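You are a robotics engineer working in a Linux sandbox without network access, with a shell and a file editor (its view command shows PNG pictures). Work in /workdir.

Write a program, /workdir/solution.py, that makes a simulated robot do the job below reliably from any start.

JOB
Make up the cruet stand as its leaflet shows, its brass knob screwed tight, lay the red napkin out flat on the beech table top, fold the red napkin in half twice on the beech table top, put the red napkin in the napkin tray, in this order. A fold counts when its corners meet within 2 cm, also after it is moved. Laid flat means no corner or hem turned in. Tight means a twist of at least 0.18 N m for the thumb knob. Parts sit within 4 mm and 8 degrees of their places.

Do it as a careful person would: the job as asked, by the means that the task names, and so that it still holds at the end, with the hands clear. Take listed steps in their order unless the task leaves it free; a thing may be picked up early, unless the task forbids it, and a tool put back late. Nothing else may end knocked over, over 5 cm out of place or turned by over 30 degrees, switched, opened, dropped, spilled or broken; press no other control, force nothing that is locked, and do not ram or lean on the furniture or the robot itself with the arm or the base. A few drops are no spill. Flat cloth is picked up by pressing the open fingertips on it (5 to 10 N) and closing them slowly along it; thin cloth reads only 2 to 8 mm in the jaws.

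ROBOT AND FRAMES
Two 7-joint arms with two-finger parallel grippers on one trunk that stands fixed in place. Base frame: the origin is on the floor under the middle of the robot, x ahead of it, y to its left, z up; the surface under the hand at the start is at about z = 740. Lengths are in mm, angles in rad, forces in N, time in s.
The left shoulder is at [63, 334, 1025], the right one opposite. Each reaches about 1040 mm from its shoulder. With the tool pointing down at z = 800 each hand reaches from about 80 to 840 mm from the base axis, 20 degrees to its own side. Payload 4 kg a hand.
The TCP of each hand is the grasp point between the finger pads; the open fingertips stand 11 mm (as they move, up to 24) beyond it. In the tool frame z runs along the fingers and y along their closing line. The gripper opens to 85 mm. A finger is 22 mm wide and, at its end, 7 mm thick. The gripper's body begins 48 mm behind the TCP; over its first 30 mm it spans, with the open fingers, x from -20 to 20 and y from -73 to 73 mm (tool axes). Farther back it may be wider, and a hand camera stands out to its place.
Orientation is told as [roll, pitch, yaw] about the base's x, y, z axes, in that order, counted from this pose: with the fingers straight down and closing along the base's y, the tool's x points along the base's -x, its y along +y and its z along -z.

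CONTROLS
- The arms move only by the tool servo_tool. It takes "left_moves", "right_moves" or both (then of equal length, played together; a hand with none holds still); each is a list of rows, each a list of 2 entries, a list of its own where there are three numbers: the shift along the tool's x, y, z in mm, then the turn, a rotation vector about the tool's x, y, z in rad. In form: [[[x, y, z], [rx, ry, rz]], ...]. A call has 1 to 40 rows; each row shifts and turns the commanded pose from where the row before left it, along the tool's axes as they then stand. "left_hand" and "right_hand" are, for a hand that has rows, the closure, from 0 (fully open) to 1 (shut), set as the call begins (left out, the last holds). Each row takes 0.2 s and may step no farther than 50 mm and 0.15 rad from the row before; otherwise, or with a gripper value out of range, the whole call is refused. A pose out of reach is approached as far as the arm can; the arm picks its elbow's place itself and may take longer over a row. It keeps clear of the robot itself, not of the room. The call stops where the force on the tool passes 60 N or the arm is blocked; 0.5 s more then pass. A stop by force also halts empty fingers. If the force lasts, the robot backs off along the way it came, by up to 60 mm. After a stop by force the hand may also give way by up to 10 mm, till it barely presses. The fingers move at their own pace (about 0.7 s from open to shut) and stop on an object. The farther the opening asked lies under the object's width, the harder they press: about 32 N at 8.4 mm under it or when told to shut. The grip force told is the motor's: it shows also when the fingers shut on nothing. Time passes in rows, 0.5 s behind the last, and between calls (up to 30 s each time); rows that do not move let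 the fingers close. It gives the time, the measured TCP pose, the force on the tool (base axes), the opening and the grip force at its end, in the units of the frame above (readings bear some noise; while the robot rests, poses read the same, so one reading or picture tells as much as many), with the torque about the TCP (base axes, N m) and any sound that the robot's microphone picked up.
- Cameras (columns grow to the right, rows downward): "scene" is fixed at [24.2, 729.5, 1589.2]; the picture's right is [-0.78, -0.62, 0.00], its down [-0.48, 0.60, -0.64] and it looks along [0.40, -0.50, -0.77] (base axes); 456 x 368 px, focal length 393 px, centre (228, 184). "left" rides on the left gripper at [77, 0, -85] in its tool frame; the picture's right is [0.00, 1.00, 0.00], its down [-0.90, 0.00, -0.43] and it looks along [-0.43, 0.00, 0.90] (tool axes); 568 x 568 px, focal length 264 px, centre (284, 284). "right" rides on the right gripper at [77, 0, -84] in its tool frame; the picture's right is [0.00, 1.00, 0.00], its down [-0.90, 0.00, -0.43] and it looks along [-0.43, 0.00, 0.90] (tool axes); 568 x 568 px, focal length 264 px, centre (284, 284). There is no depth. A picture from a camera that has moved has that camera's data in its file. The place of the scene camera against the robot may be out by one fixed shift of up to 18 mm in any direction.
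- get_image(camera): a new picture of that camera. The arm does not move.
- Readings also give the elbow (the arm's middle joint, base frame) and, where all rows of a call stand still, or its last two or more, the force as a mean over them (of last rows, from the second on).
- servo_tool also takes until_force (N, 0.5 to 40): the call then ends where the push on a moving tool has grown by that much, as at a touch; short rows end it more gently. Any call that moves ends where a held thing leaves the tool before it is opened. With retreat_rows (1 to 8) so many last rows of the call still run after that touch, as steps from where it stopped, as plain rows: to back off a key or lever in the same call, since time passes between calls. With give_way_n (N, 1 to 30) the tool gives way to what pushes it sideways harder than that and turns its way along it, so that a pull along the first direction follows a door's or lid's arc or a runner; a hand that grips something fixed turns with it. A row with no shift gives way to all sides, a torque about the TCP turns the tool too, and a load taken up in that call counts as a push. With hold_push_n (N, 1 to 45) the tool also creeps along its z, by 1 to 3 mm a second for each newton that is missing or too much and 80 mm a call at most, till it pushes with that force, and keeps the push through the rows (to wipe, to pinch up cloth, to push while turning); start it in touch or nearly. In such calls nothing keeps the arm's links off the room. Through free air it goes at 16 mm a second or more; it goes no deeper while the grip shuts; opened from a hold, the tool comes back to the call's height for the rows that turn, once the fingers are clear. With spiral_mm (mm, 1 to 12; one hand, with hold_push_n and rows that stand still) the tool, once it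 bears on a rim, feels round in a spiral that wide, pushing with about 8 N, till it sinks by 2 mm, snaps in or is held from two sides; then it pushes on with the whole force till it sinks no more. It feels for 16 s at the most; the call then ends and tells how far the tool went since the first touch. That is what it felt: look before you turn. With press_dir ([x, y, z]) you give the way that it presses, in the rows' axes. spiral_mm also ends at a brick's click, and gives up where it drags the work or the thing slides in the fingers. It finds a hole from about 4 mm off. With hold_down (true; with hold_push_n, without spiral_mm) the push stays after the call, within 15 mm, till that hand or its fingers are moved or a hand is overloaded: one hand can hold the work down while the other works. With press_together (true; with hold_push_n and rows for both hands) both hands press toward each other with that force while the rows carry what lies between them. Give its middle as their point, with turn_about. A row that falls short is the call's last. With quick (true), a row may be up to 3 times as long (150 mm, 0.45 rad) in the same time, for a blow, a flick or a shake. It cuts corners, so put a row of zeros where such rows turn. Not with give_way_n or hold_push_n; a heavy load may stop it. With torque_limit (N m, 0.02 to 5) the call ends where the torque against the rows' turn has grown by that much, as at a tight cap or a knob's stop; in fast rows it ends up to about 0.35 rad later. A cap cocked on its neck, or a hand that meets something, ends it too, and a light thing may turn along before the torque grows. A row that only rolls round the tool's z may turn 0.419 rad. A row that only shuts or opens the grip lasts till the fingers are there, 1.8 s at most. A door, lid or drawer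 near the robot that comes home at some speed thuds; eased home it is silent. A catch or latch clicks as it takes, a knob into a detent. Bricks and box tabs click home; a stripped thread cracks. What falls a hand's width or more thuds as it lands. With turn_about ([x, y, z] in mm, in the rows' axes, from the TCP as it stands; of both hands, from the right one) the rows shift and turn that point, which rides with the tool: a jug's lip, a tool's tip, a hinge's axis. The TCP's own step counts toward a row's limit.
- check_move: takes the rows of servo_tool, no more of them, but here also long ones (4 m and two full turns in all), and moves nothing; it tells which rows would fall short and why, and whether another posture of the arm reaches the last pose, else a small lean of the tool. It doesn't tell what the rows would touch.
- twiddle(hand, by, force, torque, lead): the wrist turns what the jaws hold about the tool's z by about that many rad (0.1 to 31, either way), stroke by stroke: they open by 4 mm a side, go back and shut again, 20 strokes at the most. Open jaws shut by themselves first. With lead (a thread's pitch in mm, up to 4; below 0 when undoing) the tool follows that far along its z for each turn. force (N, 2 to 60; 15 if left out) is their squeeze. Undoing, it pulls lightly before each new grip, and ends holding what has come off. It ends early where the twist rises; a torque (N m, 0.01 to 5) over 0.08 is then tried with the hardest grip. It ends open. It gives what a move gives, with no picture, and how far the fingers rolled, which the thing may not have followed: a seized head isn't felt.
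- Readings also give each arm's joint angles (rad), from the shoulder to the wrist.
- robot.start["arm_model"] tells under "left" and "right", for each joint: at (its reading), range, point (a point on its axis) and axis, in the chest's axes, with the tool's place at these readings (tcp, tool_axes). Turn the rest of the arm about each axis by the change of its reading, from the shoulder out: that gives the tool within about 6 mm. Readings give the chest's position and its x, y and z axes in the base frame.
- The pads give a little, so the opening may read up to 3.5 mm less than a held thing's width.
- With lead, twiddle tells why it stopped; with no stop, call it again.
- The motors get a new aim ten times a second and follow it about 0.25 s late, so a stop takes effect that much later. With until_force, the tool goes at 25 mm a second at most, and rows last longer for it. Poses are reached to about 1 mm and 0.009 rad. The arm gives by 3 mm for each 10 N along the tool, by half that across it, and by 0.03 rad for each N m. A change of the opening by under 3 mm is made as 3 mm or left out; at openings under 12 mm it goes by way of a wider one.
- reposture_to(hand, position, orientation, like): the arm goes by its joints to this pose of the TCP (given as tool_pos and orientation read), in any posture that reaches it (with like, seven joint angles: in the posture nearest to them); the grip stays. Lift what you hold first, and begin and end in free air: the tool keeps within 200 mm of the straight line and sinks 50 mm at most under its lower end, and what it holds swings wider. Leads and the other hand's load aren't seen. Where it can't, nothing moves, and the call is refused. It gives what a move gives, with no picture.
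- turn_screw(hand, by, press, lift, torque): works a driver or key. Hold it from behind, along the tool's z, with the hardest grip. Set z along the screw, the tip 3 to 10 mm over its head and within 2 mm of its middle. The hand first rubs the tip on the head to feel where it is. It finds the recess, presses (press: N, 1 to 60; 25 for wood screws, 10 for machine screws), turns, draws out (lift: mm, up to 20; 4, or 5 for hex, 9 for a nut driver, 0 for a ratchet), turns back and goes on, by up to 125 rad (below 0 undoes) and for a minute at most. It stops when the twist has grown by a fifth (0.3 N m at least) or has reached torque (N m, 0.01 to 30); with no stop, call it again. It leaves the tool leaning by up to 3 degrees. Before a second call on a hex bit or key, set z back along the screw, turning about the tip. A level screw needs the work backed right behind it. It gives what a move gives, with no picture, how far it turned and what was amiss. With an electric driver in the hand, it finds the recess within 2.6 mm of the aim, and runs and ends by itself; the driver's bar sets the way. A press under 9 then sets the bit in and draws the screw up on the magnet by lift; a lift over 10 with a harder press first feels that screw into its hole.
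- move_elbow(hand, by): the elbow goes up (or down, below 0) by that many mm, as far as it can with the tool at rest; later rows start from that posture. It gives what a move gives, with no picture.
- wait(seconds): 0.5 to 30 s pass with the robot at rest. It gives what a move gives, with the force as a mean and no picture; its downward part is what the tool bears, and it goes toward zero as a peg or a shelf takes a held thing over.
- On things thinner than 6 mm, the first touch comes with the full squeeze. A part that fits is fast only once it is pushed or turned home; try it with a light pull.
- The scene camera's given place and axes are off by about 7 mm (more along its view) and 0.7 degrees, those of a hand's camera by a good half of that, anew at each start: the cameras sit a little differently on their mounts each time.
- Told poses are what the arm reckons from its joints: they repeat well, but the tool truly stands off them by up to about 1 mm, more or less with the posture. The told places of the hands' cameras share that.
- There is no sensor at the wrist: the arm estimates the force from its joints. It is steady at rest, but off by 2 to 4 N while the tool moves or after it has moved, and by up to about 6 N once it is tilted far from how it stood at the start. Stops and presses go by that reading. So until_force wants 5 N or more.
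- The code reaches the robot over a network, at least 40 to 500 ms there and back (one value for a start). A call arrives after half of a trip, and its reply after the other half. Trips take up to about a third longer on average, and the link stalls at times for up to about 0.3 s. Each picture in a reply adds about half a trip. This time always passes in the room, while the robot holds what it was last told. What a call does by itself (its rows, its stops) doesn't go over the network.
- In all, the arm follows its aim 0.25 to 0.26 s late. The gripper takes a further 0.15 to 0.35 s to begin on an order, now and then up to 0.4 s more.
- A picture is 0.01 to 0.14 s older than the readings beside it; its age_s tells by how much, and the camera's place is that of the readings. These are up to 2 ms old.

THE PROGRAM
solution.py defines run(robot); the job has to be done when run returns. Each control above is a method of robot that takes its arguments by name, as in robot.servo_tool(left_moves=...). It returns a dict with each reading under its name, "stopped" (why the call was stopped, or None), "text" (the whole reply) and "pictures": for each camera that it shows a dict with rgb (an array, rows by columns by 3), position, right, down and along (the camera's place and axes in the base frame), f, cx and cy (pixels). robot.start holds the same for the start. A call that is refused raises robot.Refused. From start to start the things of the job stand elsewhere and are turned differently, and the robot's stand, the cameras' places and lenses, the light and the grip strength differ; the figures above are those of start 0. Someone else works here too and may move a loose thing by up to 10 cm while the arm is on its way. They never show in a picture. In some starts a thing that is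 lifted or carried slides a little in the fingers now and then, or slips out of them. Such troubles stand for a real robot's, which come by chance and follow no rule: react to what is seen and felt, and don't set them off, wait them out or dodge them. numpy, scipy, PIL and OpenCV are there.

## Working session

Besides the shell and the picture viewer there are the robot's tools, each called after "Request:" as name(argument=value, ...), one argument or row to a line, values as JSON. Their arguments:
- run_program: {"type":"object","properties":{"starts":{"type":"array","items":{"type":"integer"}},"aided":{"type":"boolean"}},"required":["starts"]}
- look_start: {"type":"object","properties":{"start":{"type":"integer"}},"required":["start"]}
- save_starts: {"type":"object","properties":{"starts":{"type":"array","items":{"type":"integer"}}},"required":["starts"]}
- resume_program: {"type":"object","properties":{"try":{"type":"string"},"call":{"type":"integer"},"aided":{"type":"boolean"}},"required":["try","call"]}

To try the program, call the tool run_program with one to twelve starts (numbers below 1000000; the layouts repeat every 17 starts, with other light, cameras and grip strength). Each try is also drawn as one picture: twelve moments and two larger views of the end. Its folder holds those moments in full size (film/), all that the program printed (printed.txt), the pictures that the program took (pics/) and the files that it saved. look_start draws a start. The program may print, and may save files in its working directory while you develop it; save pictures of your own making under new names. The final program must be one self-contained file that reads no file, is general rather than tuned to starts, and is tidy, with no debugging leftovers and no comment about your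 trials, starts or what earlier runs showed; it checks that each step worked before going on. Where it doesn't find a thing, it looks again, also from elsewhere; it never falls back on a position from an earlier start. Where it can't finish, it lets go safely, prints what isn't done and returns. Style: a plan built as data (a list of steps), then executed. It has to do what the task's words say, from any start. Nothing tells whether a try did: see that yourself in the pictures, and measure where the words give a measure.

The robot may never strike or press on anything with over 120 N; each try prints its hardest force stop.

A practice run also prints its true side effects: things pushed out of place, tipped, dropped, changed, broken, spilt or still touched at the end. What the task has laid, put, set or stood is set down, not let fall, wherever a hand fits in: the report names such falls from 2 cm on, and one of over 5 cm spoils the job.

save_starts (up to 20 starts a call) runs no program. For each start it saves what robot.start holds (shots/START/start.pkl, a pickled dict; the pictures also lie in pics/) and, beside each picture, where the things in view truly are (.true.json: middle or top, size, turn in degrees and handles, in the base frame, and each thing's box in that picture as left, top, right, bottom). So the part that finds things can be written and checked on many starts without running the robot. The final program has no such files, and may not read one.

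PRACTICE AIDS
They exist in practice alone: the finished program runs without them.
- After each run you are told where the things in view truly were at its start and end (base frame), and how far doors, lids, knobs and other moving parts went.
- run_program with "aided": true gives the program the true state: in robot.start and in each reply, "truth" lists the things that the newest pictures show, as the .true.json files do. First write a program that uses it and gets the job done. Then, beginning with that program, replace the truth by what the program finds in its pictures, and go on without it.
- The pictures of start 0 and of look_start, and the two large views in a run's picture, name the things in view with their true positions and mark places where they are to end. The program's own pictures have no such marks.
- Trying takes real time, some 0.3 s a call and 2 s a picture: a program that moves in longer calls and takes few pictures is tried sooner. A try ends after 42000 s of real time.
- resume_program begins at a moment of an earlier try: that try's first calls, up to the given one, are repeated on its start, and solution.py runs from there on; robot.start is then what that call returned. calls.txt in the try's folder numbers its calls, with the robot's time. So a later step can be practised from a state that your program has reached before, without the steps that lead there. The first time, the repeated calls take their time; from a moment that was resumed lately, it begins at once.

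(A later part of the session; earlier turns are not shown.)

```bash
cd /workdir; cat src/f_cloth.py src/d_place.py src/f_boxes.py src/z_dev.py; cat exp/dv2.py exp/full.py
```

```text
# ---------------------------------------------------------------- seeing the napkin

SIDE, CELL, LYING = 318.0, 19.7, TABLE + 1
Peak = collections.namedtuple("Peak", "point inward likeness")


def across(way):
    """The level direction to the left of another."""
    return np.cross(UP, unit(at(way, 0)))


def disc(radius):
    return cv2.getStructuringElement(cv2.MORPH_ELLIPSE, (2 * radius + 1,) * 2)


class Cloth:
    """The napkin as some views show it: mapped from straight above, a millimetre to a cell."""

    def __init__(self, views, middle, half=330, level=LYING, least=2500):
        self.views, self.level = views, level
        self.origin = at(middle, level) - [half, half, 0]
        self.plane = self.origin + mesh(np.arange(2 * half), np.arange(2 * half), 0)
        red = (mean_tint(views, "red", self.plane) > 0).astype(np.uint8)
        labels, _ = ndimage.label(cv2.morphologyEx(red, cv2.MORPH_CLOSE, disc(9)))
        sizes = np.bincount(labels.ravel(), minlength=2)[1:]
        if sizes.max() < least:
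            raise Failed("the napkin was not found")
        self.mask = ndimage.binary_fill_holes(labels == sizes.argmax() + 1)
        self.area, self.middle = float(self.mask.sum()), self.plane[self.mask].mean(0)
        border = max(cv2.findContours(self.mask.astype(np.uint8), cv2.RETR_EXTERNAL, cv2.CHAIN_APPROX_NONE)[0], key=len)
        self.outline = self.plane[border[:, 0, 1], border[:, 0, 0]]

    def covers(self, points):
        return pick(self.mask.astype(np.float32), (points - self.origin)[..., 1::-1]) > 0.5

    def is_whole(self):
        """Whether the views reach beyond the outline all round."""
        beyond = self.outline + 12 * np.array([unit(way) for way in self.outline - self.middle])
        return np.mean(sum(view.sees(beyond) for view in self.views) < 0.5) < 0.02

    def shift_in(self, view, near):
        """How far off a later, closer view has the cloth around a point."""
        points = at(near, self.level) + mesh(*[np.arange(-70, 71, 2)] * 2, 0).reshape(-1, 3)
        points = points[np.all([view.sees(points + 7 * way) > 0.9 for way in ring(4)], 0)]
        seen = Cloth([view], near, 110, self.level, 600).covers(points)
        shifts = mesh(*[np.arange(-9, 10)] * 2, 0).reshape(-1, 3)
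        misses = [np.mean(seen != self.covers(points - shift)) + 0.0012 * np.linalg.norm(shift) for shift in shifts]
        if min(misses) > 0.5 * seen.mean():
            raise Failed("the napkin is no longer where it was")
        return shifts[np.argmin(misses)]

    def directions(self):
        """The two directions of its edges that are nearest to ahead and to the left."""
        angle = np.radians(cv2.minAreaRect(self.outline[:, :2].astype(np.float32))[2])
        return heading(wrap(4 * angle) / 4), heading(wrap(4 * angle) / 4 + np.pi / 2)

    def flaws(self, least):
        """The outward directions of those corners of the spread napkin that are rumpled or turned in."""
        sound, first = [peak.point for peak in self.peaks() if peak.likeness > least], bearing(sum(self.directions()))
        ways = [heading(first + quarter * np.pi / 2) for quarter in range(4)]
        return [way for way in ways if all(apart(point, self.tip(way)) > 25 for point in sound)]

    def paleness(self, points):
        """From 0 on the red ground to 1 on a stripe."""
        seen = sum(view.sees(points) for view in self.views)
        redness = sum(pick(view.colours()[..., 1], view.project(points)) * view.sees(points) for view in self.views)
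        return np.clip((0.65 - redness / np.maximum(seen, 1e-3)) / 0.5, 0, 1) * (seen > 0.9) * self.covers(points)

    def edge(self, point, way):
        """Where the cloth ends, going from a point on it along `way`."""
        line = at(point, self.level) + np.outer(np.arange(0, 400, 0.5), unit(at(way, 0)))
        return line[np.argmin(self.covers(line))]

    def extent(self, point, way, aside, offsets):
        """How far the cloth reaches from a point along `way`, as a mean over some lines so far to one side."""
        return np.mean([self.edge(point + offset * aside, way) - point for offset in offsets], 0) @ way

    def straight_end(self, point, sense):
        """How far the outline runs about straight from a point of it, in one sense of going round."""
        line = np.roll(self.outline, -np.argmin(np.linalg.norm(self.outline - point, axis=1)), 0)[::4 * sense]
        bent = (n for n in range(10, len(line)) if np.abs((line[:n] - point) @ across(line[n] - point)).max() > 16)
        return line[next(bent, 10) - 4]

    def tip(self, way):
        """The point of the outline that lies farthest along a direction."""
        return self.outline[np.argmax(self.outline @ way)]

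    def corner(self, first, second):
        """Where the two edges meet that face these directions; a curled tip does not count."""
        tip, normals, levels = self.tip(first + second), [], []
        for facing, other in ((first, second), (second, first)):
            lines = tip - np.arange(14, 62, 2)[:, None, None] * other - np.arange(-25, 25, 0.5)[:, None] * facing
            covered = self.covers(lines)
            rim = lines[np.arange(len(lines)), covered.argmax(1)]
            rim = rim[covered.any(1) & ~covered[:, 0] & (sum(view.sees(rim + 4 * facing) for view in self.views) > 0.9)]
            if len(rim) < 10:
                return tip
            slope, level = np.polyfit(rim @ other, rim @ facing, 1)
            normals.append((facing - slope * other)[:2])
            levels.append(level)
        return at(np.linalg.solve(normals, levels), self.level)

    def peaks(self):
        """The jutting points of the outline, each with its likeness to a flat, pointed corner of the napkin."""
        line = ndimage.gaussian_filter1d(self.outline, 2, axis=0, mode="wrap")
        before, after = np.roll(line, 30, 0) - line, np.roll(line, -30, 0) - line
        sharpness = (before * after).sum(1) / np.linalg.norm(before, axis=1) / np.linalg.norm(after, axis=1)
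        sharpness[~self.covers(line + (before + after) / 3)] = -1
        peaks = []
        for index in np.flatnonzero((sharpness == ndimage.maximum_filter1d(sharpness, 50, mode="wrap")) & (sharpness > -0.8)):
            ways = [unit(line[(index + 56 * sign) % len(line)] - line[(index + 12 * sign) % len(line)]) for sign in (1, -1)]
            steps = np.arange(6, 74, 2.0)
            patch = line[index] + steps[:, None, None] * ways[0] + steps[:, None] * ways[1]
            pale, likeness = self.paleness(patch), 0.0
            for first, second in itertools.product(np.arange(30, 46, 2), repeat=2):
                stripes = np.add.outer(np.abs(steps - first) < 3, np.abs(steps - second) < 3)
                likeness = max(likeness, np.corrcoef(stripes.ravel(), pale.ravel() + 1e-6 * stripes.ravel())[0, 1])
            likeness *= self.covers(patch).mean() ** 2 * np.clip(2.5 - 3 * abs(ways[0] @ ways[1]), 0, 1)
            inward, around = unit(before[index] + after[index]), mesh(*[np.arange(-32, 33)] * 2, 0)
            depths = around[self.covers(line[index] + around)] @ unit(ways[0] + ways[1])
            likeness *= np.interp(np.sum(depths < depths.min() + 10), [190, 240], [1, 0.6])
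            peaks.append(Peak(line[index], inward, likeness))
        return peaks

    def top_corner(self, first, second):
        """The top layer's corner that faces two directions, going by the stripes that cross near it, and how well they show."""
        pale, steps = ndimage.gaussian_filter(self.paleness(self.plane).astype(np.float32), 1.5), np.arange(22, 66)
        spots = (self.tip(first + second) - steps[:, None, None] * first - steps[:, None] * second).reshape(-1, 3)
        scores, arms = [], []
        for way, length in ((first, 31), (second, 31), (-first, 21), (-second, 21)):
            ways = np.array([turn(UP * angle) @ way for angle in np.linspace(-0.4, 0.4, 17)])
            lines = spots[:, None, None] + ways[:, None] * np.arange(5, length, 2.5)[:, None] - self.origin
            along = pick(pale, lines[..., 1::-1].reshape(len(spots), -1, 2)).reshape(lines.shape[:3])
            along = along.mean(2) + along.min(2)
            scores.append(along.max(1))
            arms.append(0.25 * way + 0.75 * ways[along.argmax(1)])
        scores = np.array(scores) + 1e-6
        best = np.argmax(scores.min(0) + scores.mean(0))
        return spots[best] + 2 * CELL * (arms[0][best] + arms[1][best]), scores[:2, best].min() / scores[:, best].max()

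    def layers_meet(self, first, second):
        """Whether the corner that faces two directions is one point, with the top layer lying flat out to it."""
        tip, (top, flatness) = self.tip(first + second), self.top_corner(first, second)
        near = self.outline[np.linalg.norm(self.outline - tip, axis=1) < 42]
        ends = [near[np.argmax(near @ way)] for way in (first + 0.38 * second, second + 0.38 * first)]
        log(">>   meet", round(apart(*ends)), round(max(apart(top, point) for point in (tip, *ends))), round(flatness * 100))
        return apart(*ends) < 17.5 and flatness > 0.55 and max(apart(top, point) for point in (tip, *ends)) < 22


# ---------------------------------------------------------------- the workplace

CLEAR = ROD_TOP + 24
PARKED = {"left": (at([480, 420], 1080), down(np.pi)), "right": (at([480, -400], 1080), down(-1.2))}
EASY = {"left": down(0.6), "right": down(-0.6)}


class Workplace:
    """The robot at the table: looking, and crossing the table above all that stands on it."""

    def __init__(self, robot):
        self.body = Body(robot)
        self.eyes = {hand: Eye() for hand in HANDS}
        self.table = None

    def look(self, hand):
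        picture = self.body.call("get_image", camera=hand)["pictures"][hand]
        return View(picture, self.eyes[hand], self.body.pose(hand), self.body.width(hand))

    def travel(self, hand, position, axes, level=CLEAR + 14, opening=None, then=()):
        """Cross to above a position; an empty hand that gets stuck on the way is untangled at its home."""
        try:
            self.cross(hand, position, axes, level, opening, then)
        except OutOfReach:
            if opening is None:
                raise
            here = self.body.aim[hand][0]
            self.body.untangle(hand, at((here + 3 * PARKED[hand][0]) / 4, 1100), down(bearing(axes[:, 1]) - np.pi / 2))
            self.cross(hand, position, axes, level, opening, then)

    def cross(self, hand, position, axes, level, opening, then):
        """Rise to a level and cross to above a position; the hand turns only well back from the leaflet."""
        body = self.body
        here, start_axes = body.aim[hand]
        start, end = at(here, max(here[2], level)), at(position, max(position[2], level))

        def kept_back(point):
            limit = self.table.leaflet_foot - 40 + 0.37 * (point[2] - 900) if self.table else np.inf
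            return np.r_[min(point[0], limit), point[1:]] if point[2] < 1040 else point

        for point, wanted, crossing in ((start, start_axes, False), (kept_back(start), start_axes, False),
                                        (kept_back(end), axes, True), (end, axes, False)):
            if crossing or np.linalg.norm(point - body.aim[hand][0]) > 1:
                body.go(hand, point, body.leaning(hand, point, wanted, 0.985), unwind=crossing,
                        opening=opening if crossing else None, then=[(position, axes), *then])

    def view_from(self, hand, position, axes):
        self.travel(hand, position, axes, opening=FULL_OPENING)
        return self.look(hand)

    def lower(self, hand, position, axes, force=10):
        """Go down to a pose, feeling for things in the way."""
        for _ in range(3):
            before = self.body.pose(hand)[0]
            if not self.body.go(hand, position, axes, step=20, until_force=force):
                return
            if np.linalg.norm(self.body.pose(hand)[0] - before) < 6:
                break
        raise Failed(f"something is in the way of the {hand} hand")

    def withdraw(self, hand):
        """Raise an empty hand clear of the table, whatever posture it was left in."""
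        position, axes = self.body.aim[hand]
        self.travel(hand, position, axes, CLEAR + 60, opening=self.body.width(hand))
        self.travel(hand, position, EASY[hand], CLEAR + 60, opening=FULL_OPENING)

    def park(self, hand):
        """Take a hand out of the way, and right its elbow if that has drifted to one side."""
        self.travel(hand, *PARKED[hand], opening=FULL_OPENING)
        if abs(self.body.joints(hand)[2]) > 0.8:
            with contextlib.suppress(Failed):
                self.body.untangle(hand, *PARKED[hand])


# ---------------------------------------------------------------- the napkin tray and the linen basket

class Box:
    """An open box on the table: the middle of its floor, its heading, and its half sizes along and across that."""

    def __init__(self, kind, middle, angle):
        self.kind, self.middle, self.angle = kind, at(middle, kind.floor), angle
        self.axes = turn(UP * angle)

    def local(self, points):
        return ((points - self.middle) @ self.axes)[..., :2]

    def point(self, local, z):
        return at(self.middle + self.axes[:, :2] @ local, z)

    def outside_by(self, points):
        return (np.abs(self.local(points)) - self.kind.half).max(-1)

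    def cloud(self):
        """Points along the rim."""
        corners = np.array([self.point(self.kind.half * s, self.kind.rim) for s in ((1, 1), (-1, 1), (-1, -1), (1, -1))])
        return np.vstack([np.linspace(corners[index - 1], corners[index], 50) for index in range(4)])

    def lid(self):
        """Points all over the opening."""
        return np.array([self.point(self.kind.half * share, self.kind.rim)
                         for share in itertools.product(np.linspace(-1, 1, 17), repeat=2)])

    def edges(self, view, like):
        """The silhouette in a view: the foot of each wall that faces the camera, the rim of the others."""
        points, tangents = [], []
        for index, sign in itertools.product((0, 1), (1, -1)):
            facing = sign * like.local(view.camera()[0])[index] > self.kind.half[index]
            reach = self.kind.half[1 - index] - 25
            middle = at(self.middle + sign * self.kind.half[index] * self.axes[:, index], TABLE if facing else self.kind.rim)
            points.append(middle + np.outer(np.linspace(-reach, reach, 14), self.axes[:, 1 - index]))
            tangents.append(np.tile(self.axes[:, 1 - index], (14, 1)))
        return view.contour(np.vstack(points), np.vstack(tangents), coloured=True)


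BoxKind = collections.namedtuple("BoxKind", "name half rim floor tints")
TRAY = BoxKind("napkin tray", np.array([118.0, 118.0]), 768.0, 745.0, ("tray",))
BASKET = BoxKind("linen basket", np.array([85.0, 120.0]), 776.0, 755.0, ("white", "grey", "red"))


def find_box(views, kind, table):
    """Search the right half of the table for a box of this kind."""
    xs, ys = table.front + np.arange(-40, 740, 4.0), table.left + np.arange(-1040, -380, 4.0)
    plane = mesh(xs, ys, kind.rim)
    filled = np.maximum(np.max([mean_tint(views, tint, plane) for tint in kind.tints], 0), 0)
    filled *= (plane[..., 1] > table.left - TABLE_LENGTH) & (plane[..., 0] > table.front)
    beech = np.maximum(mean_tint(views, "beech", plane) - filled, 0)
    patch, tries = mesh(*[np.arange(-192, 193, 4.0)] * 2, 0), []
    for angle in np.radians(np.arange(-90, 90, 3) if np.ptp(kind.half) else np.arange(-45, 45, 3)):
        beyond = Box(kind, [0, 0], angle).outside_by(patch)
        face, border = beyond < 0, (beyond > 6) & (beyond < 26)
        inside = cv2.filter2D((filled - beech).astype(np.float32), -1, face / face.sum(), borderType=cv2.BORDER_CONSTANT)
        around = cv2.filter2D((beech - filled).astype(np.float32), -1, border / border.sum(), borderType=cv2.BORDER_CONSTANT)
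        score = np.sqrt(np.maximum(inside, 0) * np.maximum(around, 0))
        i, j = np.unravel_index(score.argmax(), score.shape)
        tries.append((score[i, j], xs[i], ys[j], angle))
    score, *pose = max(tries)
    if score < 0.15:
        raise Failed(f"the {kind.name} was not found")
    rough = Box(kind, pose, pose[2])
    pose, _ = fit_edges(lambda x: [Box(kind, x, x[2]).edges(view, rough) for view in views], pose,
                        np.array([20, 20, 0.3]), (7, 4, 2))
    return Box(kind, pose, pose[2])

# ---- development aids
import time as _time, json as _json, pickle as _pickle, os as _os
_call=Body.call
_n=[0]
def log(*a):
    with open('log.txt','a') as f: _print(*a,file=f)
import builtins as _b
_print=_b.print
def _logged(self,control,**a):
    t=_time.time(); r=_call(self,control,**a); _n[0]+=1
    hs=[h for h in HANDS if h+'_moves' in a or a.get('hand')==h]
    if control=='get_image':
        if SAVE_PICS:
            c=dict(r['pictures'][a['camera']]); c['png']=cv2.imencode('.jpg',c.pop('rgb'),[cv2.IMWRITE_JPEG_QUALITY,93,cv2.IMWRITE_JPEG_SAMPLING_FACTOR,cv2.IMWRITE_JPEG_SAMPLING_FACTOR_444])[1]
            with open('data.pkl','ab') as f: _pickle.dump(dict(n=_n[0],cam=a['camera'],pic=c,truth=r.get('truth'),tag=TAG[0],now={k:v for k,v in self.now.items() if k.startswith(('left_','right_'))}),f)
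        n=[t for t in (r.get('truth') or []) if t['name']=='red napkin']
        if DEV_LOG: log(f'#{_n[0]}   pic',a['camera'],*([n[0].get('own_corners'),n[0].get('lies_open')] if n else []))
        return r
    extra={k:str(v)[:150] for k,v in r.items() if not k.startswith(('left_','right_','chest','left joints','right joints','stopped')) and k not in('text','truth','pictures','time_s')}
    if DEV_LOG and 'time_s' in r: log(f"#{_n[0]} {r['time_s']} {control[:5]}",*[f"{h[0].upper()}{len(a.get(h+'_moves',[]))} {np.round(r[h+'_tool_pos'],1).tolist()} {np.round(r[h+'_orientation'],2).tolist()} q{np.round(r[h+'_joint angles'][3:],1).tolist()} F{np.round(r[h+'_wrist_force']).astype(int).tolist()} w{r[h+'_grip_width']} g{r[h+'_grip_force']}" for h in hs],(r['stopped'] or '')[:75],f'[{_time.time()-t:.0f}s]',extra or '')
    return r
DEV_LOG=True
SAVE_PICS=True
TAG=['']
Body.call=_logged
_init=Body.__init__
def _init2(self,robot):
    if 'arm_model' not in robot.start:
        robot.start['arm_model']=_pickle.load(open('/workdir/shots/0/start.pkl','rb'))['arm_model']
    if 'left_tool_pos' not in robot.start: robot.start.update(robot.wait(seconds=0.5))
    _init(self,robot)
Body.__init__=_init2
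def thing(b,name):
    for t in b.now.get('truth') or []:
        if t['name']==name and 'centre' in t: return t
def pic(b,c): return b.call('get_image',camera=c)['pictures'][c]
def DEV(*a): pass
# dev hooks for the integrated program
VERB=[1]
KN2={}
def nap(b):
    t=thing(b,'red napkin')
    if t: KN2['n']=t
    return KN2.get('n')
def corners(b): return np.array(nap(b)['own_corners'])
_s=[0]
def save(im,name):
    _s[0]+=1; cv2.imwrite(f's{_s[0]:02d}_{name}.png',im[:,:,::-1])
def snap(b,name,cam='scene',c=(520,60)):
    p=pic(b,cam); im=p['rgb']
    if cam=='scene':
        v=at(c,830)-p['position']; u=int(p['cx']+p['f']*(v@p['right'])/(v@p['along'])); w=int(p['cy']+p['f']*(v@p['down'])/(v@p['along']))
        im=cv2.resize(cv2.copyMakeBorder(im,130,130,130,130,0)[w:w+260,u:u+260],(520,520),interpolation=cv2.INTER_CUBIC)
    save(im,name)
_vinit=View.__init__
def _v2(self,picture,*a): _vinit(self,picture,*a); self.rgb=np.ascontiguousarray(picture['rgb'])
View.__init__=_v2
def spread(C): return int(max(np.linalg.norm(p-q) for p in C for q in C))
def brief(C):
    I=lambda v:np.round(v).astype(int).tolist()
    if spread(C)<75:
        o=np.argsort(C[:,2]); H=C*[1,1,0]
        return 'order',''.join(map(str,o)),I(C[o[0]]),I(C[o[1:]]-C[o[0]]),'SPREAD',spread(C),spread(H)
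    for a,b,c,d in ((0,1,3,2),(0,3,1,2)):
        if max(np.linalg.norm(C[a]-C[b]),np.linalg.norm(C[c]-C[d]))<75:
            out=[]
            for i,j in sorted(((a,b),(c,d)),key=lambda p:-C[p[0]][1]):
                if C[i][2]>C[j][2]: i,j=j,i
                out+=[f'{i}{j}',I(C[i]),I(C[j]-C[i])]
            return out
    return (I(C),)
def shot(nk,cl,name,marks=(),half=260,c=None):
    b=nk.body; c=nk.spot+[30,0,0] if c is None else c; g=(np.arange(400)-199.5)*half/200
    P=mesh(c[0]-g,c[1]-g,cl.level); im=np.zeros((400,400,3),np.uint8)
    for v in cl.views[::-1]:
        px=v.project(P).astype(np.float32); m=v.sees(P)>0.5
        im[m]=cv2.remap(v.rgb,px[...,0],px[...,1],cv2.INTER_CUBIC)[m]
    uv=lambda k:(int(200+(c[1]-k[1])*200/half),int(200+(c[0]-k[0])*200/half))
    C=corners(b); pk=cl.peaks()
    for i,k in enumerate(C): cv2.circle(im,uv(k),2,(0,255,255),-1); cv2.putText(im,str(i),(uv(k)[0]+4,uv(k)[1]-4),0,.45,(0,255,255),1)
    for k in marks: cv2.drawMarker(im,uv(k),(0,255,0),cv2.MARKER_CROSS,12,2)
    for p in pk: cv2.putText(im,f'{p.likeness*10:.0f}',uv(p.point-18*p.inward),0,.5,(255,255,255),2)
    cv2.putText(im,f"{_os.path.basename(_os.getcwd())[-8:]} #{_n[0]} {nap(b)['lies_open']} a{cl.area/SIDE**2:.2f}",(4,392),0,.55,(0,255,0),2)
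    save(im,name); log(f'>> {name} call',_n[0],'t',b.now['time_s'],'open',nap(b)['lies_open'],'area',round(cl.area/SIDE**2,3),*brief(C))
def keep(nk):
    w,c=nk.place,nk.cruet
    _pickle.dump(dict(eyes={h:(e.mount,e.beech) for h,e in w.eyes.items()},table=dict(w.table.__dict__),stand=(c.stand.middle,c.stand.angle,c.stand.tints),board=c.board,
       boxes=[(x.middle,x.angle) for x in (nk.tray,nk.basket)],spot=nk.spot),open('state.pkl','wb'))
DEVCAMS={}
def DEV(o,tag,level=1,cloth=None,points=None):
    if cloth is not None:
        keep(o); return shot(o,cloth,tag,list((points or {}).values()),*((130,cloth.middle) if cloth.area<0.33*SIDE**2 and tag!='look' else ()))
    if not hasattr(o,'body'): return log('>>  ',tag)
    b=o.body
    if level>VERB[0] and tag not in DEVCAMS: return log('>>  ',tag) if level<3 else None
    for h in DEVCAMS.get(tag,''): snap(b,tag+h,{'l':'left','r':'right','s':'scene'}[h])
    if not DEVCAMS.get(tag): pic(b,'scene')
    C=corners(b); hs=getattr(o,'hands',o)
    log(f'>>   {tag:8s} #{_n[0]}',*brief(C),'tips',[(hs.tips(h).round().astype(int).tolist(),b.width(h)) for h in HANDS])
def resumed(robot,run):
    import glob
    w=Workplace(robot); st=_pickle.load(open(glob.glob(f'/workdir/runs/{run}*/state.pkl')[0],'rb'))
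    for h,(m,be) in st['eyes'].items(): w.eyes[h].mount,w.eyes[h].beech=m,be
    w.table=Table.__new__(Table); w.table.__dict__.update(st['table'])
    c=Cruet(w); c.stand=Stand(*st['stand']); c.board=st['board']; c.fitted=list(SHAPES)
    nk=Napkin(w,c); w.body.heeds_losses=False
    if 'boxes' in st: nk.tray,nk.basket=[Box(k,*a) for k,a in zip((TRAY,BASKET),st['boxes'])]; nk.spot=st['spot']
    return nk,w.body
def oblique(nk,name,p,frm,h='right',dist=150,lean=0.8):
    """view of point p from the side `frm` (bearing)"""
    b=nk.body; R=down(frm,-lean); cam=at(p+dist*heading(frm),TABLE+135); pos=cam-R@np.array([77,0,-85.])
    nk.place.travel(h,pos,down(frm),opening=85); b.go(h,at(pos,pos[2]+30),R); v=nk.place.look(h); u=v.project(at(p,748)).astype(int)
    im=cv2.copyMakeBorder(v.rgb,100,100,100,100,0)[u[1]+20:u[1]+180,u[0]+20:u[0]+180]; save(cv2.resize(im,(400,400),interpolation=cv2.INTER_CUBIC),name)
    b.go(h,at(pos,900),down(frm))
VERB[0]=2
DEVCAMS.update(lifted='r'); _D=DEV
def pairs(C):
    return min(max(np.linalg.norm(C[a]-C[b]),np.linalg.norm(C[c]-C[d])) for a,b,c,d in ((0,1,3,2),(0,3,1,2)))
def DEV(o,tag,*a):
    if tag in('c72','c38','c16','goal','drag','releasedright','releasedleft','over0.5','over0.06','over0.18','over0.33','over0.7','over0.85','open','unpinched'): return
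    if tag[:4] in('taut','pinc','laid') and STEP[0].startswith('lay'): return log('>>  ',tag)
    _D(o,tag,*a)
    if tag in('strip','packet','stowed'):
        C=corners(o.body); log('>> RESULT%d'%(1+('strip','packet','stowed').index(tag)),round(pairs(C)) if tag=='strip' else spread(C))
T0=_time.time(); CAP=66*60; STEP=['']
_lg=Body.call
def _capped(self,control,**a):
    if _time.time()-T0>CAP: log('!! TIME CAP'); raise SystemExit
    return _lg(self,control,**a)
Body.call=_capped
_co=carry_out
def carry_out(step):
    STEP[0]=step.name; ok=_co(step)
    n={'lay the napkin out flat':'flat','fold the napkin in half again':'fold2'}.get(step.name,step.name)
    log(f'>> == {n}: {ok} call {_n[0]} real {(_time.time()-T0)/60:.0f} min'); return ok
_cc=Napkin.check_corner
def _cc2(self,side,level):
    TAG[0]=f'corner{side} {level}'
    try: return _cc(self,side,level)
    finally: TAG[0]=''
Napkin.check_corner=_cc2
def run(robot):
    place=Workplace(robot); cruet=Cruet(place); nk=Napkin(place,cruet); plan=make_plan(cruet,nk)
    execute(plan,place.body)
    while STEP[0]=='draw the hand clear' and _time.time()-T0<CAP-12*60:
        log('!! FAILED DONE'); execute(plan[[s.name for s in plan].index('lay the napkin out flat'):],place.body)
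    log('!! FAILED END',STEP[0][:8])
```

```bash
cd /workdir; sed -n 1,330p src/e_cruet.py
```

```text
# ---------------------------------------------------------------- making up the cruet stand

PAD = 12.0
YAWS = np.radians(np.arange(0, 360, 7.5))
TIP_LEAN = np.radians(62)
THREAD_LEAD = 1.5
KNOB_TORQUES = (0.3, 0.3, 0.3, 0.24, 0.24, 0.22, 0.22)


class Cruet:
    """The left hand's work on the cruet stand."""

    hand = "left"

    def __init__(self, place):
        self.place, self.body = place, place.body
        self.stand, self.board, self.held = None, np.zeros((0, 3)), None
        self.loose, self.fitted, self.mirages, self.surveys = {}, [], [], 0

    # ---- looking

    def survey(self):
        """Look over the left half of the table from four sides, each time from a little elsewhere."""
        place, eye = self.place, self.place.eyes[self.hand]
        aside = 45 * heading(2.4 * self.surveys) * min(self.surveys, 1)
        self.surveys += 1
        place.park("right")
        views = [place.view_from(self.hand, aside + [x, y, 1090], down(0, lean))
                 for x, y, lean in ((420, 470, 0), (420, 110, 0), (610, 110, 0.2), (610, 470, 0.2))]
        if self.stand is None:
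            calibrate(eye, views)
            stand = find_stand(views)
            place.table = Table(views, stand)
            close = [place.view_from(self.hand, at(stand.middle - 20 * heading(yaw), 930), down(yaw))
                     for yaw in (0, 2.1, -2.1)]
            stand = read_wells(close, find_stand(close[-1:]))
            unmoved = [view for view in views + close if fit_stand([view], stand)[1] > 60]
            self.stand = refine_mount(eye, stand, views, unmoved)
        else:
            self.stand = find_stand(views, self.stand)
        self.loose = {}
        for shape in SHAPES:
            part = None if shape in self.fitted else self.search(views, shape)
            if part:
                self.loose[shape] = part
        if POST in self.loose and self.loose[POST].foot[2] > BOARD_TOP - 4:
            self.board = fit_board(views, self.loose[POST])

    def search(self, views, shape, near=None):
        """Find a loose part on the table, else on the stand."""
        def allowed(points):
            fine = self.place.table.may_bear(points) & ((self.stand.outside_by(points) < 4) == on_stand)
            if near is not None:
                fine &= np.linalg.norm((points - near)[..., :2], axis=-1) < 140
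            others = [part for part in self.loose.values() if part.shape is not shape] + self.fitted_parts()
            for other in others + [part for part in self.mirages if part.shape is shape]:
                for share in (-0.3, 0, 0.3):
                    along = other.middle + other.axis * share * other.shape.height
                    fine &= np.linalg.norm((points - along)[..., :2], axis=-1) > other.shape.radius + 6
            return fine

        for on_stand, grounds in ((False, [TABLE, BOARD_TOP] if shape is POST else [TABLE]),
                                  (True, [STAND_TOP, WELL_FLOOR])):
            part = find_part(views, shape, allowed, grounds)
            if part or near is not None and self.stand.outside_by(near) > 30:
                return part
        return None

    def views_around(self, point, height):
        """Three pictures of a place: from either side, and last from over it."""
        return [self.place.view_from(self.hand, at(point + offset, height), TOOL_DOWN)
                for offset in ([10, -75, 0], [10, 75, 0], [0, 0, 0])]

    def examine(self, shape):
        """Find a loose part and take a close look at it."""
        for _ in range(5):
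            if shape not in self.loose:
                self.survey()
            rough = self.loose.pop(shape, None)
            if rough is None:
                continue
            views = self.views_around(rough.middle, CLEAR + 14)
            found = self.search(views, shape, near=rough.middle)
            if found and apart(found.middle, rough.middle) < 30:
                part = study_part(views, found)
                if shape is KNOB and part.toppled and not part.inverted and part.axis @ rough.axis < 0:
                    part = Part(shape, part.middle, -part.swing, part.score)
                if part.score > 0.35 and min(part.shows_in([view]) for view in views) > 0.1:
                    self.loose[shape] = part
                    return part
                self.mirages.append(found)
            elif found:
                self.loose[shape] = found
        self.mirages = []
        raise Failed(f"the {shape.name} was not found")

    def home(self, shape):
        """A part as it sits when it is fitted."""
        if shape in BOTTLES:
            return Part(shape, self.stand.seat(shape.tint) + UP * shape.height / 2)
        return Part(shape, self.stand.middle + UP * (shape.height / 2 + (POST.height if shape is KNOB else 0)))

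    def fitted_parts(self):
        return [self.home(shape) for shape in self.fitted]

    def look_at_stand(self):
        views = self.views_around(self.stand.middle - [25, 0, 0], 950)
        try:
            self.stand = find_stand(views, self.stand)
        except Failed:
            self.survey()
            views = self.views_around(self.stand.middle - [25, 0, 0], 950)
            self.stand = find_stand(views, self.stand)
        return views

    def tell_wells_apart(self, views):
        """The stand may have turned along with the knob, so see anew which well is which."""
        def agreement(stand):
            return sum(Part(shape, stand.seat(tint) + UP * shape.height / 2).shows_in(views) if shape in self.fitted
                       else mean_tint(views, tint, stand.seat(tint) + 7 * ring(12)).mean() for shape, tint in BOTTLES.items())

        stands = [Stand(self.stand.middle, self.stand.angle + quarter * np.pi / 2, self.stand.tints) for quarter in range(4)]
        log(">>   wells", [round(agreement(stand), 1) for stand in stands])
        self.stand = max(stands, key=agreement)

    def is_home(self, views, shape):
        """Whether a part shows in its place, in all views or in the one where the post hides it least."""
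        home = self.home(shape)

        def shows(some):
            part = fit_outline(some, home, np.eye(3), [1, 1, 3, FIXED, FIXED], (5, 3, 2))
            log("   home", shape.name, len(some), part.score, part.shows_in(some), part.middle - home.middle)
            return part.score + 0.4 * part.shows_in(some) > 0.48 and np.linalg.norm(part.middle - home.middle) < 5

        behind = unit(at(home.middle - self.stand.middle, 0))
        return shows(views) or shape in BOTTLES and shows([min(views, key=lambda v: unit(at(home.middle - v.camera()[0], 0)) @ behind)])

    # ---- choosing poses

    def obstacles(self, without):
        parts = [part for part in (*self.loose.values(), *self.fitted_parts()) if part.shape is not without]
        return np.vstack([self.stand.cloud(), self.board, self.place.table.leaflet_cloud()]
                         + [part.cloud() for part in parts])

    def rate(self, poses, opening, cloud):
        """How good these poses are for the hand, by room around it, reach and wrist; below 0 is no good."""
        arm, worth, wrist = self.body.arms[self.hand], [], []
        for index, (position, axes) in enumerate(poses):
            near = cloud[np.linalg.norm(cloud - position, axis=1) < 330]
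            room = clearance(position, axes, opening, near) if len(near) else np.inf
            if room < 1.5 or arm.stretch(position, axes) > 0.99:
                return -1.0
            joints, miss = self.body.foresee(self.hand, poses[:index + 1])
            worth.append(20 + min(room, 12) - min(miss, 30) - 30 * max(abs(joints[5]) - 1.85, 0))
            wrist.append(joints[6])
        winding = abs(wrap((max(wrist) + min(wrist)) / 2)) + np.ptp(wrist) / 2
        return min(worth) - 30 * max(winding - 2.6, 0)

    def grip_pose(self, part, axes):
        """The pose that has a part's gripping place between the pads, with the fingers off the ground."""
        shape = part.shape
        height = shape.height - shape.grip_height if part.inverted else shape.grip_height
        position = part.foot + part.axis * height - PAD * axes[:, 2]
        ground = max(part.middle[2] - shape.half_height(part.tilt), TABLE)
        return at(position, max(position[2], ground + 2.5 + droop(axes, 2 * shape.radius))), axes

    def grip_from_above(self, part, leans=(0.0,), shifts=(0.0,)):
        outward = bearing(part.middle - self.body.arms[self.hand].shoulder)
        lying = 0.3 < part.tilt < 2.8
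        yaws = bearing(part.axis) + np.add.outer([0, np.pi], [-0.2, 0, 0.2]).ravel() if lying else YAWS
        cloud, opening = self.obstacles(part.shape), 2 * part.shape.radius + 18
        for lean, shift in itertools.product(leans, shifts):
            options = [self.grip_pose(part.moved(shift, np.eye(3)), down(yaw, lean, outward)) for yaw in yaws]
            rated = [(self.rate([pose], opening, cloud) + np.cos(yaw) - 40 * abs(pose[1][2, 1]) * (not lying)
                      - 10 * abs(pose[1][:, 1] @ part.axis) * lying, pose) for yaw, pose in zip(yaws, options)]
            worth, pose = max(rated, key=lambda option: option[0])
            if worth > 5:
                return pose
        return None

    def any_grip(self, part):
        """A grip that will do to move a part, however awkward: leaned, or off its usual place."""
        shifts = np.outer((0, 14, -18, -36, -50), part.axis) if part.shape is POST and part.toppled else np.outer((0, 5, 10), UP)
        return self.grip_from_above(part, (0.0, 0.25, -0.2, 0.5, -0.4), shifts)

    def tipping(self, part, way, cloud):
        """The worth, the grip and the last pose for tipping a part so that its end along `way` comes down."""
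        shape = part.shape
        grip = self.grip_pose(part, down(way + np.pi, TIP_LEAN, way))
        swing = turn(np.cross(UP, heading(way)) * np.pi / 2)
        after = (grip[0] + UP * max(shape.grip_height - shape.radius, 3), swing @ grip[1])
        return self.rate([grip, after], 2 * shape.radius + 18, cloud), grip, after

    def tipping_ways(self, spot):
        """The headings in which the arm can tip a thing: about at right angles to its reach."""
        return bearing(spot - self.body.arms[self.hand].shoulder) + np.array([-1.2, -0.8, -1.6, 1.2, 0.8, 1.6])

    def best_tipping(self, part):
        """Hover over a part ready to tip it where it lies; None if the arm can't do that there."""
        ways = self.tipping_ways(part.middle) if part.inverted else [bearing(-part.axis)]
        cloud = self.obstacles(part.shape)
        options = sorted((self.tipping(part, way, cloud) for way in ways), key=lambda option: -option[0])
        for worth, grip, after in options[:2]:
            if worth > 25:
                self.hover(part, grip, then=[after])
                if self.body.reaches(self.hand, [grip, (grip[0] + 60 * UP, grip[1]), (grip[0] + 60 * UP, after[1]), after]):
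                    return grip, after
        return None

    def free_spots(self, cloud, here):
        """Other places on the table with much room around them, at an easy reach; the best first."""
        table = self.place.table
        spots = mesh(np.arange(table.front + 90, table.leaflet_foot - 80, 20),
                     np.arange(table.left - 520, table.left - 60, 20), TABLE).reshape(-1, 3)
        room = np.linalg.norm(spots[:, None, :2] - cloud[None, ::3, :2], axis=2).min(1)
        reach = np.linalg.norm((spots - self.body.arms[self.hand].shoulder)[:, :2], axis=1)
        chosen = [here]
        for index in np.argsort(np.maximum(np.abs(reach - 510) - 60, 0) - np.minimum(room, 110)):
            if len(chosen) < 50 and room[index] > 35 and all(apart(spots[index], other) > 35 for other in chosen):
                chosen.append(spots[index])
        if len(chosen) == 1:
            raise Failed("there is no free spot on the table")
        return chosen[1:]

    # ---- handling

    def in_hand(self):
        position, axes = self.body.pose(self.hand)
        return self.held.moved(position, axes)

    def hold(self, part):
        position, axes = self.body.pose(self.hand)
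        self.held = part.moved(-axes.T @ position, axes.T)

    def check_width(self, shape):
        if not -8 < self.body.width(self.hand) - 2 * shape.radius < 9:
            raise Failed(f"the {shape.name} is not between the fingers")

    def hover(self, part, grip, then=()):
        self.place.travel(self.hand, *grip, CLEAR + droop(grip[1], 0), opening=2 * part.shape.radius + 18, then=then)

    def pick_up(self, part, grip):
        """Take a part that the hand hovers over."""
        body, place, hand, shape = self.body, self.place, self.hand, part.shape
        position, axes = grip
        place.lower(hand, position, axes)
        body.settle(hand, position, axes)
        views = [place.look(hand)]
        seen = fit_outline(views, part, np.eye(3), [3, 3, FIXED, FIXED, FIXED])
        sight = np.linspace(views[0].camera()[0], part.middle + 10 * UP, 30)
        hidden = np.linalg.norm(self.obstacles(shape)[:, None] - sight[:-5], axis=2).min() < 8
        if hidden or apart(seen.middle, part.middle) < 2.5:
            seen = part
        if not hidden and (seen.shows_in(views) < 0.15 or apart(seen.middle, part.middle) > 6):
            raise Failed(f"the {shape.name} is no longer where it was")
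        body.settle(hand, position + seen.middle - part.middle, axes)
        body.jaws(hand, 0)
        self.check_width(shape)
        del self.loose[shape]
        self.hold(seen)
        self.held = self.held.moved([0, -self.held.middle[1], 0], np.eye(3))
        width = body.width(hand)
        body.shift(hand, 25 * UP, step=10)
        self.check_width(shape)
        if part.tilt < 0.1 and body.width(hand) < width - 3:
            body.go(hand, position + 15 * UP, until_force=6)
            self.release()
            raise Failed(f"the {shape.name} has slid in the fingers")

    def draw_in(self):
        """Bring a part that was taken near the table's edge farther in, as low as the things around it allow."""
        table, (position, axes) = self.place.table, self.body.aim[self.hand]
        inward = np.array([max(table.front + 120 - position[0], 0), min(table.left - 110 - position[1], 0), 0])
        cloud, load = self.obstacles(self.held.shape), np.vstack([self.held.cloud()[::4] @ axes.T - sag * UP for sag in (0, 15)])
        for rise, swing in itertools.product(range(0, 100, 20), (0, 0.5, -0.5)) if np.linalg.norm(inward) > 20 else ():
            way = np.linspace(0, 1, 9)[:, None] * (turn(UP * swing) @ inward) + position + rise * UP
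            if all(clearance(point, axes, self.body.width(self.hand), cloud) > 6
                   and spatial.distance.cdist(load + point, cloud).min() > 10 for point in way):
                return self.body.play({self.hand: glide((position, axes), (way[0], axes), 3) + [(p, axes) for p in way[1:]]})

    def carry(self, position, axes):
        """Bring the held part over a position, above all else on the table."""
        if self.body.aim[self.hand][0][2] < CLEAR:
            self.draw_in()
        level = CLEAR + max(np.linalg.norm(self.held.cloud(), axis=1).max(), droop(axes, 0))
        self.place.travel(self.hand, position, axes, level)
        self.check_width(self.held.shape)

    def release(self):
        self.body.jaws(self.hand, 2 * self.held.shape.radius + 14)
        self.held = None
        position, axes = self.body.aim[self.hand]
        above = at(position, max(position[2] + 15, CLEAR + droop(axes, 0)))
        self.body.go(self.hand, above, self.body.leaning(self.hand, above, axes, 0.99), step=25)

    def touch_down(self, lowest, highest, force=6):
        """Lower the hand till the part bears, which it can between two heights of the TCP; gives the height."""
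        height = np.inf
        for _ in range(6):
            touched = self.body.go(self.hand, at(self.body.aim[self.hand][0], lowest), until_force=force)
            before, height = height, self.body.pose(self.hand)[0][2]
            if not touched or height < highest or before - height < 3:
                break
        return height

    def set_down(self, spot, axes):
        """Put the held part on the table at a spot, with the hand in these axes."""
        part = self.held.moved(np.zeros(3), axes)
        position = at(spot, TABLE + part.shape.half_height(part.tilt)) - part.middle
        self.place.lower(self.hand, at(position, min(position[2] + 45, self.body.aim[self.hand][0][2])), axes)
        self.touch_down(position[2] - 12, position[2] + 8)
        self.loose[part.shape] = self.in_hand()
        self.release()

    def put_aside(self):
        """Take the held part to a free spot; unless it is upright, to one where it can be tipped up."""
        part, axes = self.in_hand(), self.body.aim[self.hand][1]
        shape, cloud = part.shape, self.obstacles(part.shape)
        spots = self.free_spots(cloud, part.middle)
        spot = spots[0]
        if part.toppled:
            def worth(option):
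                ways = option[1] + np.array([-0.08, 0.08])
                poses = zip(*resting(shape, np.array([[*option[0][:2], way + np.pi] for way in ways]), TABLE, np.pi / 2))
                return min(round(self.tipping(Part(shape, *pose), way, cloud)[0]) for pose, way in zip(poses, ways))

            spot, way = max(((spot, way) for spot in spots for way in self.tipping_ways(spot)), key=worth)
            if not part.inverted:
```

```bash
cd /workdir; sed -n 330,560p src/e_cruet.py
```

```text
            if not part.inverted:
                axes = turn(UP * (way - bearing(-part.axis))) @ axes
        self.carry(at(spot - axes @ self.held.middle, CLEAR), axes)
        self.set_down(spot, axes)

    def fetch(self, shape):
        """Get a part upright into the hand, first standing it up or bringing it in reach if need be."""
        for _ in range(7):
            part = self.examine(shape)
            upright = part.tilt < 0.1 and part.score > (0.7 if shape is KNOB else 0.45)
            grip = self.grip_from_above(part) if upright else None
            if grip:
                self.hover(part, grip)
                return self.pick_up(part, grip)
            tip = self.best_tipping(part) if part.toppled else None
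            if tip:
                grip, (_, tipped) = tip
                self.pick_up(part, grip)
                self.body.shift(self.hand, 35 * UP, step=15)
                try:
                    self.body.go(self.hand, self.body.aim[self.hand][0], tipped, swing=0.1)
                except OutOfReach:
                    tipped = grip[1]
                self.set_down(part.middle, tipped)
                continue
            grip = self.any_grip(part)
            neighbours = [other for other in self.loose.values() if 0 < apart(other.middle, part.middle) < 100]
            if grip is None and neighbours:
                part = self.examine(min(neighbours, key=lambda other: apart(other.middle, part.middle)).shape)
                grip = self.any_grip(part)
            if grip is None:
                raise Failed(f"there is no room for the fingers around the {shape.name}")
            self.hover(part, grip)
            self.pick_up(part, grip)
            self.put_aside()
        raise Failed(f"the {shape.name} would not stand upright")

    def pose_over(self, foot, axes):
        """The TCP position that puts the held part's foot at a point."""
        return foot - axes @ self.held.foot

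    def present(self, shape, entry):
        """Bring the held part's foot just over the place where it goes in, at the height `entry`."""
        cloud, home = self.obstacles(shape), self.home(shape)
        inward = bearing(self.stand.middle - home.middle) if shape in BOTTLES else 0.0

        def worth(yaw):
            poses = [(self.pose_over(at(home.foot, z), down(yaw)), down(yaw)) for z in (home.foot[2], entry + 10)]
            rating = self.rate(poses, 2 * shape.radius + 14, cloud[cloud[:, 2] > STAND_TOP])
            return rating + 4 * np.cos(yaw - inward) if rating > 0 else -9

        yaw = max(YAWS, key=worth)
        if worth(yaw) < 0:
            raise Failed(f"the hand has no way to the place of the {shape.name}")
        axes = down(yaw)
        self.carry(self.pose_over(home.foot, axes), axes)
        view = self.place.look(self.hand)
        self.stand = find_stand([view], self.stand)
        if apart(self.home(shape).middle, home.middle) > 8:
            return self.present(shape, entry)
        slid = max((self.in_hand().moved(-UP * by, np.eye(3)) for by in range(-2, 22, 2)),
                   key=lambda part: fit_outline([view], part, axes, [FIXED] * 5, (2,)).score)
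        seen = fit_outline([view], slid, axes, [0.1, FIXED, 3, FIXED, FIXED], (3, 2))
        if seen.score < (0.33 if shape is KNOB else 0.25):
            raise Failed(f"the {shape.name} has turned in the fingers")
        self.hold(seen)
        position = self.pose_over(at(self.home(shape).foot, entry + 6), axes)
        self.place.lower(self.hand, position, axes)
        self.body.settle(self.hand, position, axes)
        return position[2] - 6

    def insert(self, shape, entry):
        """Lower the held part into its place, feeling for the opening if it meets the rim."""
        rim = self.present(shape, entry)
        seated = rim - entry + self.home(shape).foot[2]
        height = self.touch_down(seated - 8, rim + 4)
        if height > seated + 3:
            self.body.play({self.hand: [self.body.aim[self.hand]] * 2}, hold_push_n=8, spiral_mm=5)
            height = self.touch_down(seated - 8, seated + 4, force=9)
        if height > seated + 22:
            raise Failed(f"the {shape.name} does not go home")

    # ---- steps

    def fit(self, shape):
        """Put the post over the rod, or a bottle into the well of its colour."""
        if shape not in self.loose and self.is_home(self.look_at_stand(), shape):
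            return self.fitted.append(shape)
        self.fetch(shape)
        self.insert(shape, STAND_TOP if shape in BOTTLES else ROD_TOP)
        self.release()
        if not self.is_home(self.look_at_stand(), shape):
            raise Failed(f"the {shape.name} does not sit in its place")
        self.fitted.append(shape)

    def knob_height(self):
        """How far the knob stands over its seat, or None if it isn't on the rod."""
        views, home = self.look_at_stand(), self.home(KNOB)
        self.tell_wells_apart(views)
        rough = max((home.moved(UP * rise, np.eye(3)) for rise in range(0, 15, 2)),
                    key=lambda part: part.shows_in(views, alone=True))
        part = fit_outline(views, rough, np.eye(3), [2, 2, 4, FIXED, FIXED], (4, 3, 2))
        on_rod = part.shows_in(views) > 0.3 and apart(part.middle, home.middle) < 4
        return part.middle[2] - home.middle[2] if on_rod else None

    def twist_knob(self, by, torque=KNOB_TORQUES[0]):
        """Turn the knob on; tells whether it came tight."""
        reply = self.body.call("twiddle", hand=self.hand, by=by, lead=THREAD_LEAD, torque=torque)
        self.body.aim[self.hand] = self.body.pose(self.hand)
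        return "torque asked for" in (reply["stopped"] or "")

    def start_knob(self):
        if KNOB not in self.loose and self.knob_height() is not None:
            return
        self.fetch(KNOB)
        rim = self.pose_over(at(self.stand.middle, ROD_TOP), TOOL_DOWN)[2]
        self.present(KNOB, ROD_TOP)
        if self.touch_down(rim - 8, rim + 4, force=5) < rim - 6:
            raise Failed("the knob missed the rod")
        self.twist_knob(9)
        self.release()
        if self.knob_height() is None:
            raise Failed("the knob did not take the thread")

    def tighten_knob(self):
        rise = self.knob_height()
        if rise is None:
            self.start_knob()
            rise = self.knob_height() or 0.0
        position = self.home(KNOB).middle + UP * (rise + PAD + 1)
        self.place.travel(self.hand, position, TOOL_DOWN, ROD_TOP + 55, opening=44)
        self.place.lower(self.hand, position, TOOL_DOWN)
        self.body.settle(self.hand, position, TOOL_DOWN)
        tight = any(self.twist_knob(31, torque) for torque in KNOB_TORQUES[0 if rise > 2 else 2:])
        self.body.shift(self.hand, 45 * UP, step=20)
        rise = self.knob_height()
        if not tight or rise is None or rise > 3.5:
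            raise Failed("the knob is not screwed down tight")
        self.fitted = [shape for shape in self.fitted if shape is not KNOB] + [KNOB]

    def move_stand(self, spot):
        """Carry the stand by its top to a spot, just off the table; if it comes down on something, less far."""
        body, place, hand = self.body, self.place, self.hand
        top, width = (self.home(KNOB).middle, 2 * KNOB.radius) if KNOB in self.fitted else (at(self.stand.middle, ROD_TOP - 3), 8)
        way = at(spot, 0) - at(top, 0)
        yaw = bearing(top + way / 2 - body.arms[hand].shoulder)
        axes = min((body.leaning(hand, end + 50 * UP, down(yaw)) for end in (top, top + way)), key=lambda r: -r[2, 2])
        position = top - PAD * axes[:, 2] + UP * 11 * abs(axes[2, 0])
        place.travel(hand, position, axes, ROD_TOP + 55, opening=44)
        place.lower(hand, position, axes)
        body.jaws(hand, 0)
        if abs(body.width(hand) - width) > 7:
            raise Failed("the cruet stand is not between the fingers")
        for share in (1, 0.75, 0.5, 0):
            body.go(hand, at(body.aim[hand][0], position[2] + 11), step=4)
            body.go(hand, position + share * way + 11 * UP, step=10)
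            if self.lower_stand(position + share * way):
                break
        body.jaws(hand, 44)
        body.shift(hand, 45 * UP, step=20)
        self.stand = Stand(top + share * way, self.stand.angle, self.stand.tints)
        self.look_at_stand()

    def lower_stand(self, position):
        """Lower the hand till the stand bears; tells whether it got down to the table."""
        for _ in range(5):
            self.body.go(self.hand, position - UP, step=4)
            if self.body.pose(self.hand)[0][2] < position[2] + 2.5:
                return True
            if self.body.force(self.hand)[2] > -3:
                break
        return False

    def stand_spots(self):
        """Places on the beech top to which the stand can be carried straight, past all that lies about."""
        table, here = self.place.table, self.stand.middle
        spots = mesh(np.arange(table.front + 100, table.leaflet_foot - 100, 10),
                     np.arange(table.left - 450, table.left - 95, 10), STAND_TOP).reshape(-1, 3)
        cloud = np.vstack([self.board, table.leaflet_cloud()[:1]] + [part.cloud() for part in self.loose.values()])
        axes = turn(UP * (self.stand.angle - np.pi / 4))
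        local, ways = (cloud[::2] - here) @ axes, (spots - here) @ axes
        least = np.minimum(np.abs(local[:, :2]).max(1) - 0.5, STAND_HALF + 10)
        free = [(np.abs(local - share * ways[:, None])[..., :2].max(2) > least).all(1) for share in np.linspace(0, 1, 16)]
        return spots[np.all(free, 0)]

    def bring_stand_in_reach(self):
        arm = self.body.arms[self.hand]

        def stretch(middle):
            return max(arm.stretch(at(middle + self.stand.well(index) - self.stand.middle, 860), TOOL_DOWN)
                       for index in range(4))

        if stretch(self.stand.middle) > 0.995:
            spots = [spot for spot in self.stand_spots() if stretch(spot) < 0.97]
            if spots:
                self.move_stand(min(spots, key=lambda spot: apart(spot, self.stand.middle)))

    def clear_stand_away(self):
        """Move the finished stand to the left, so that the middle of the table is free."""
        arm = self.body.arms[self.hand]
        spots = [spot for spot in self.stand_spots() if arm.stretch(at(spot, 930), TOOL_DOWN) < 0.97]
        if spots:
            best = max(spots, key=lambda spot: spot[1] - 0.1 * apart(spot, self.stand.middle))
            if best[1] > self.stand.middle[1] + 25:
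                self.move_stand(best)

    def check(self):
        """Make sure that all parts still sit in their places."""
        views = self.look_at_stand()
        for shape in BOTTLES:
            if not self.is_home(views, shape):
                self.fitted = [other for other in self.fitted if other is not shape]
                self.fit(shape)

    def let_go(self):
        """Set down what the hand still holds and draw it clear; what is known of the parts no longer counts."""
        body, hand = self.body, self.hand
        body.play({hand: [body.aim[hand]] * 3})
        if self.held is not None and body.width(hand) > 8:
            try:
                self.put_aside()
            except Failed:
                self.touch_down(TABLE + 20, TABLE + 30)
        self.held, self.loose = None, {}
        body.jaws(hand, max(body.width(hand) + 14, 44))
        self.place.withdraw(hand)
```

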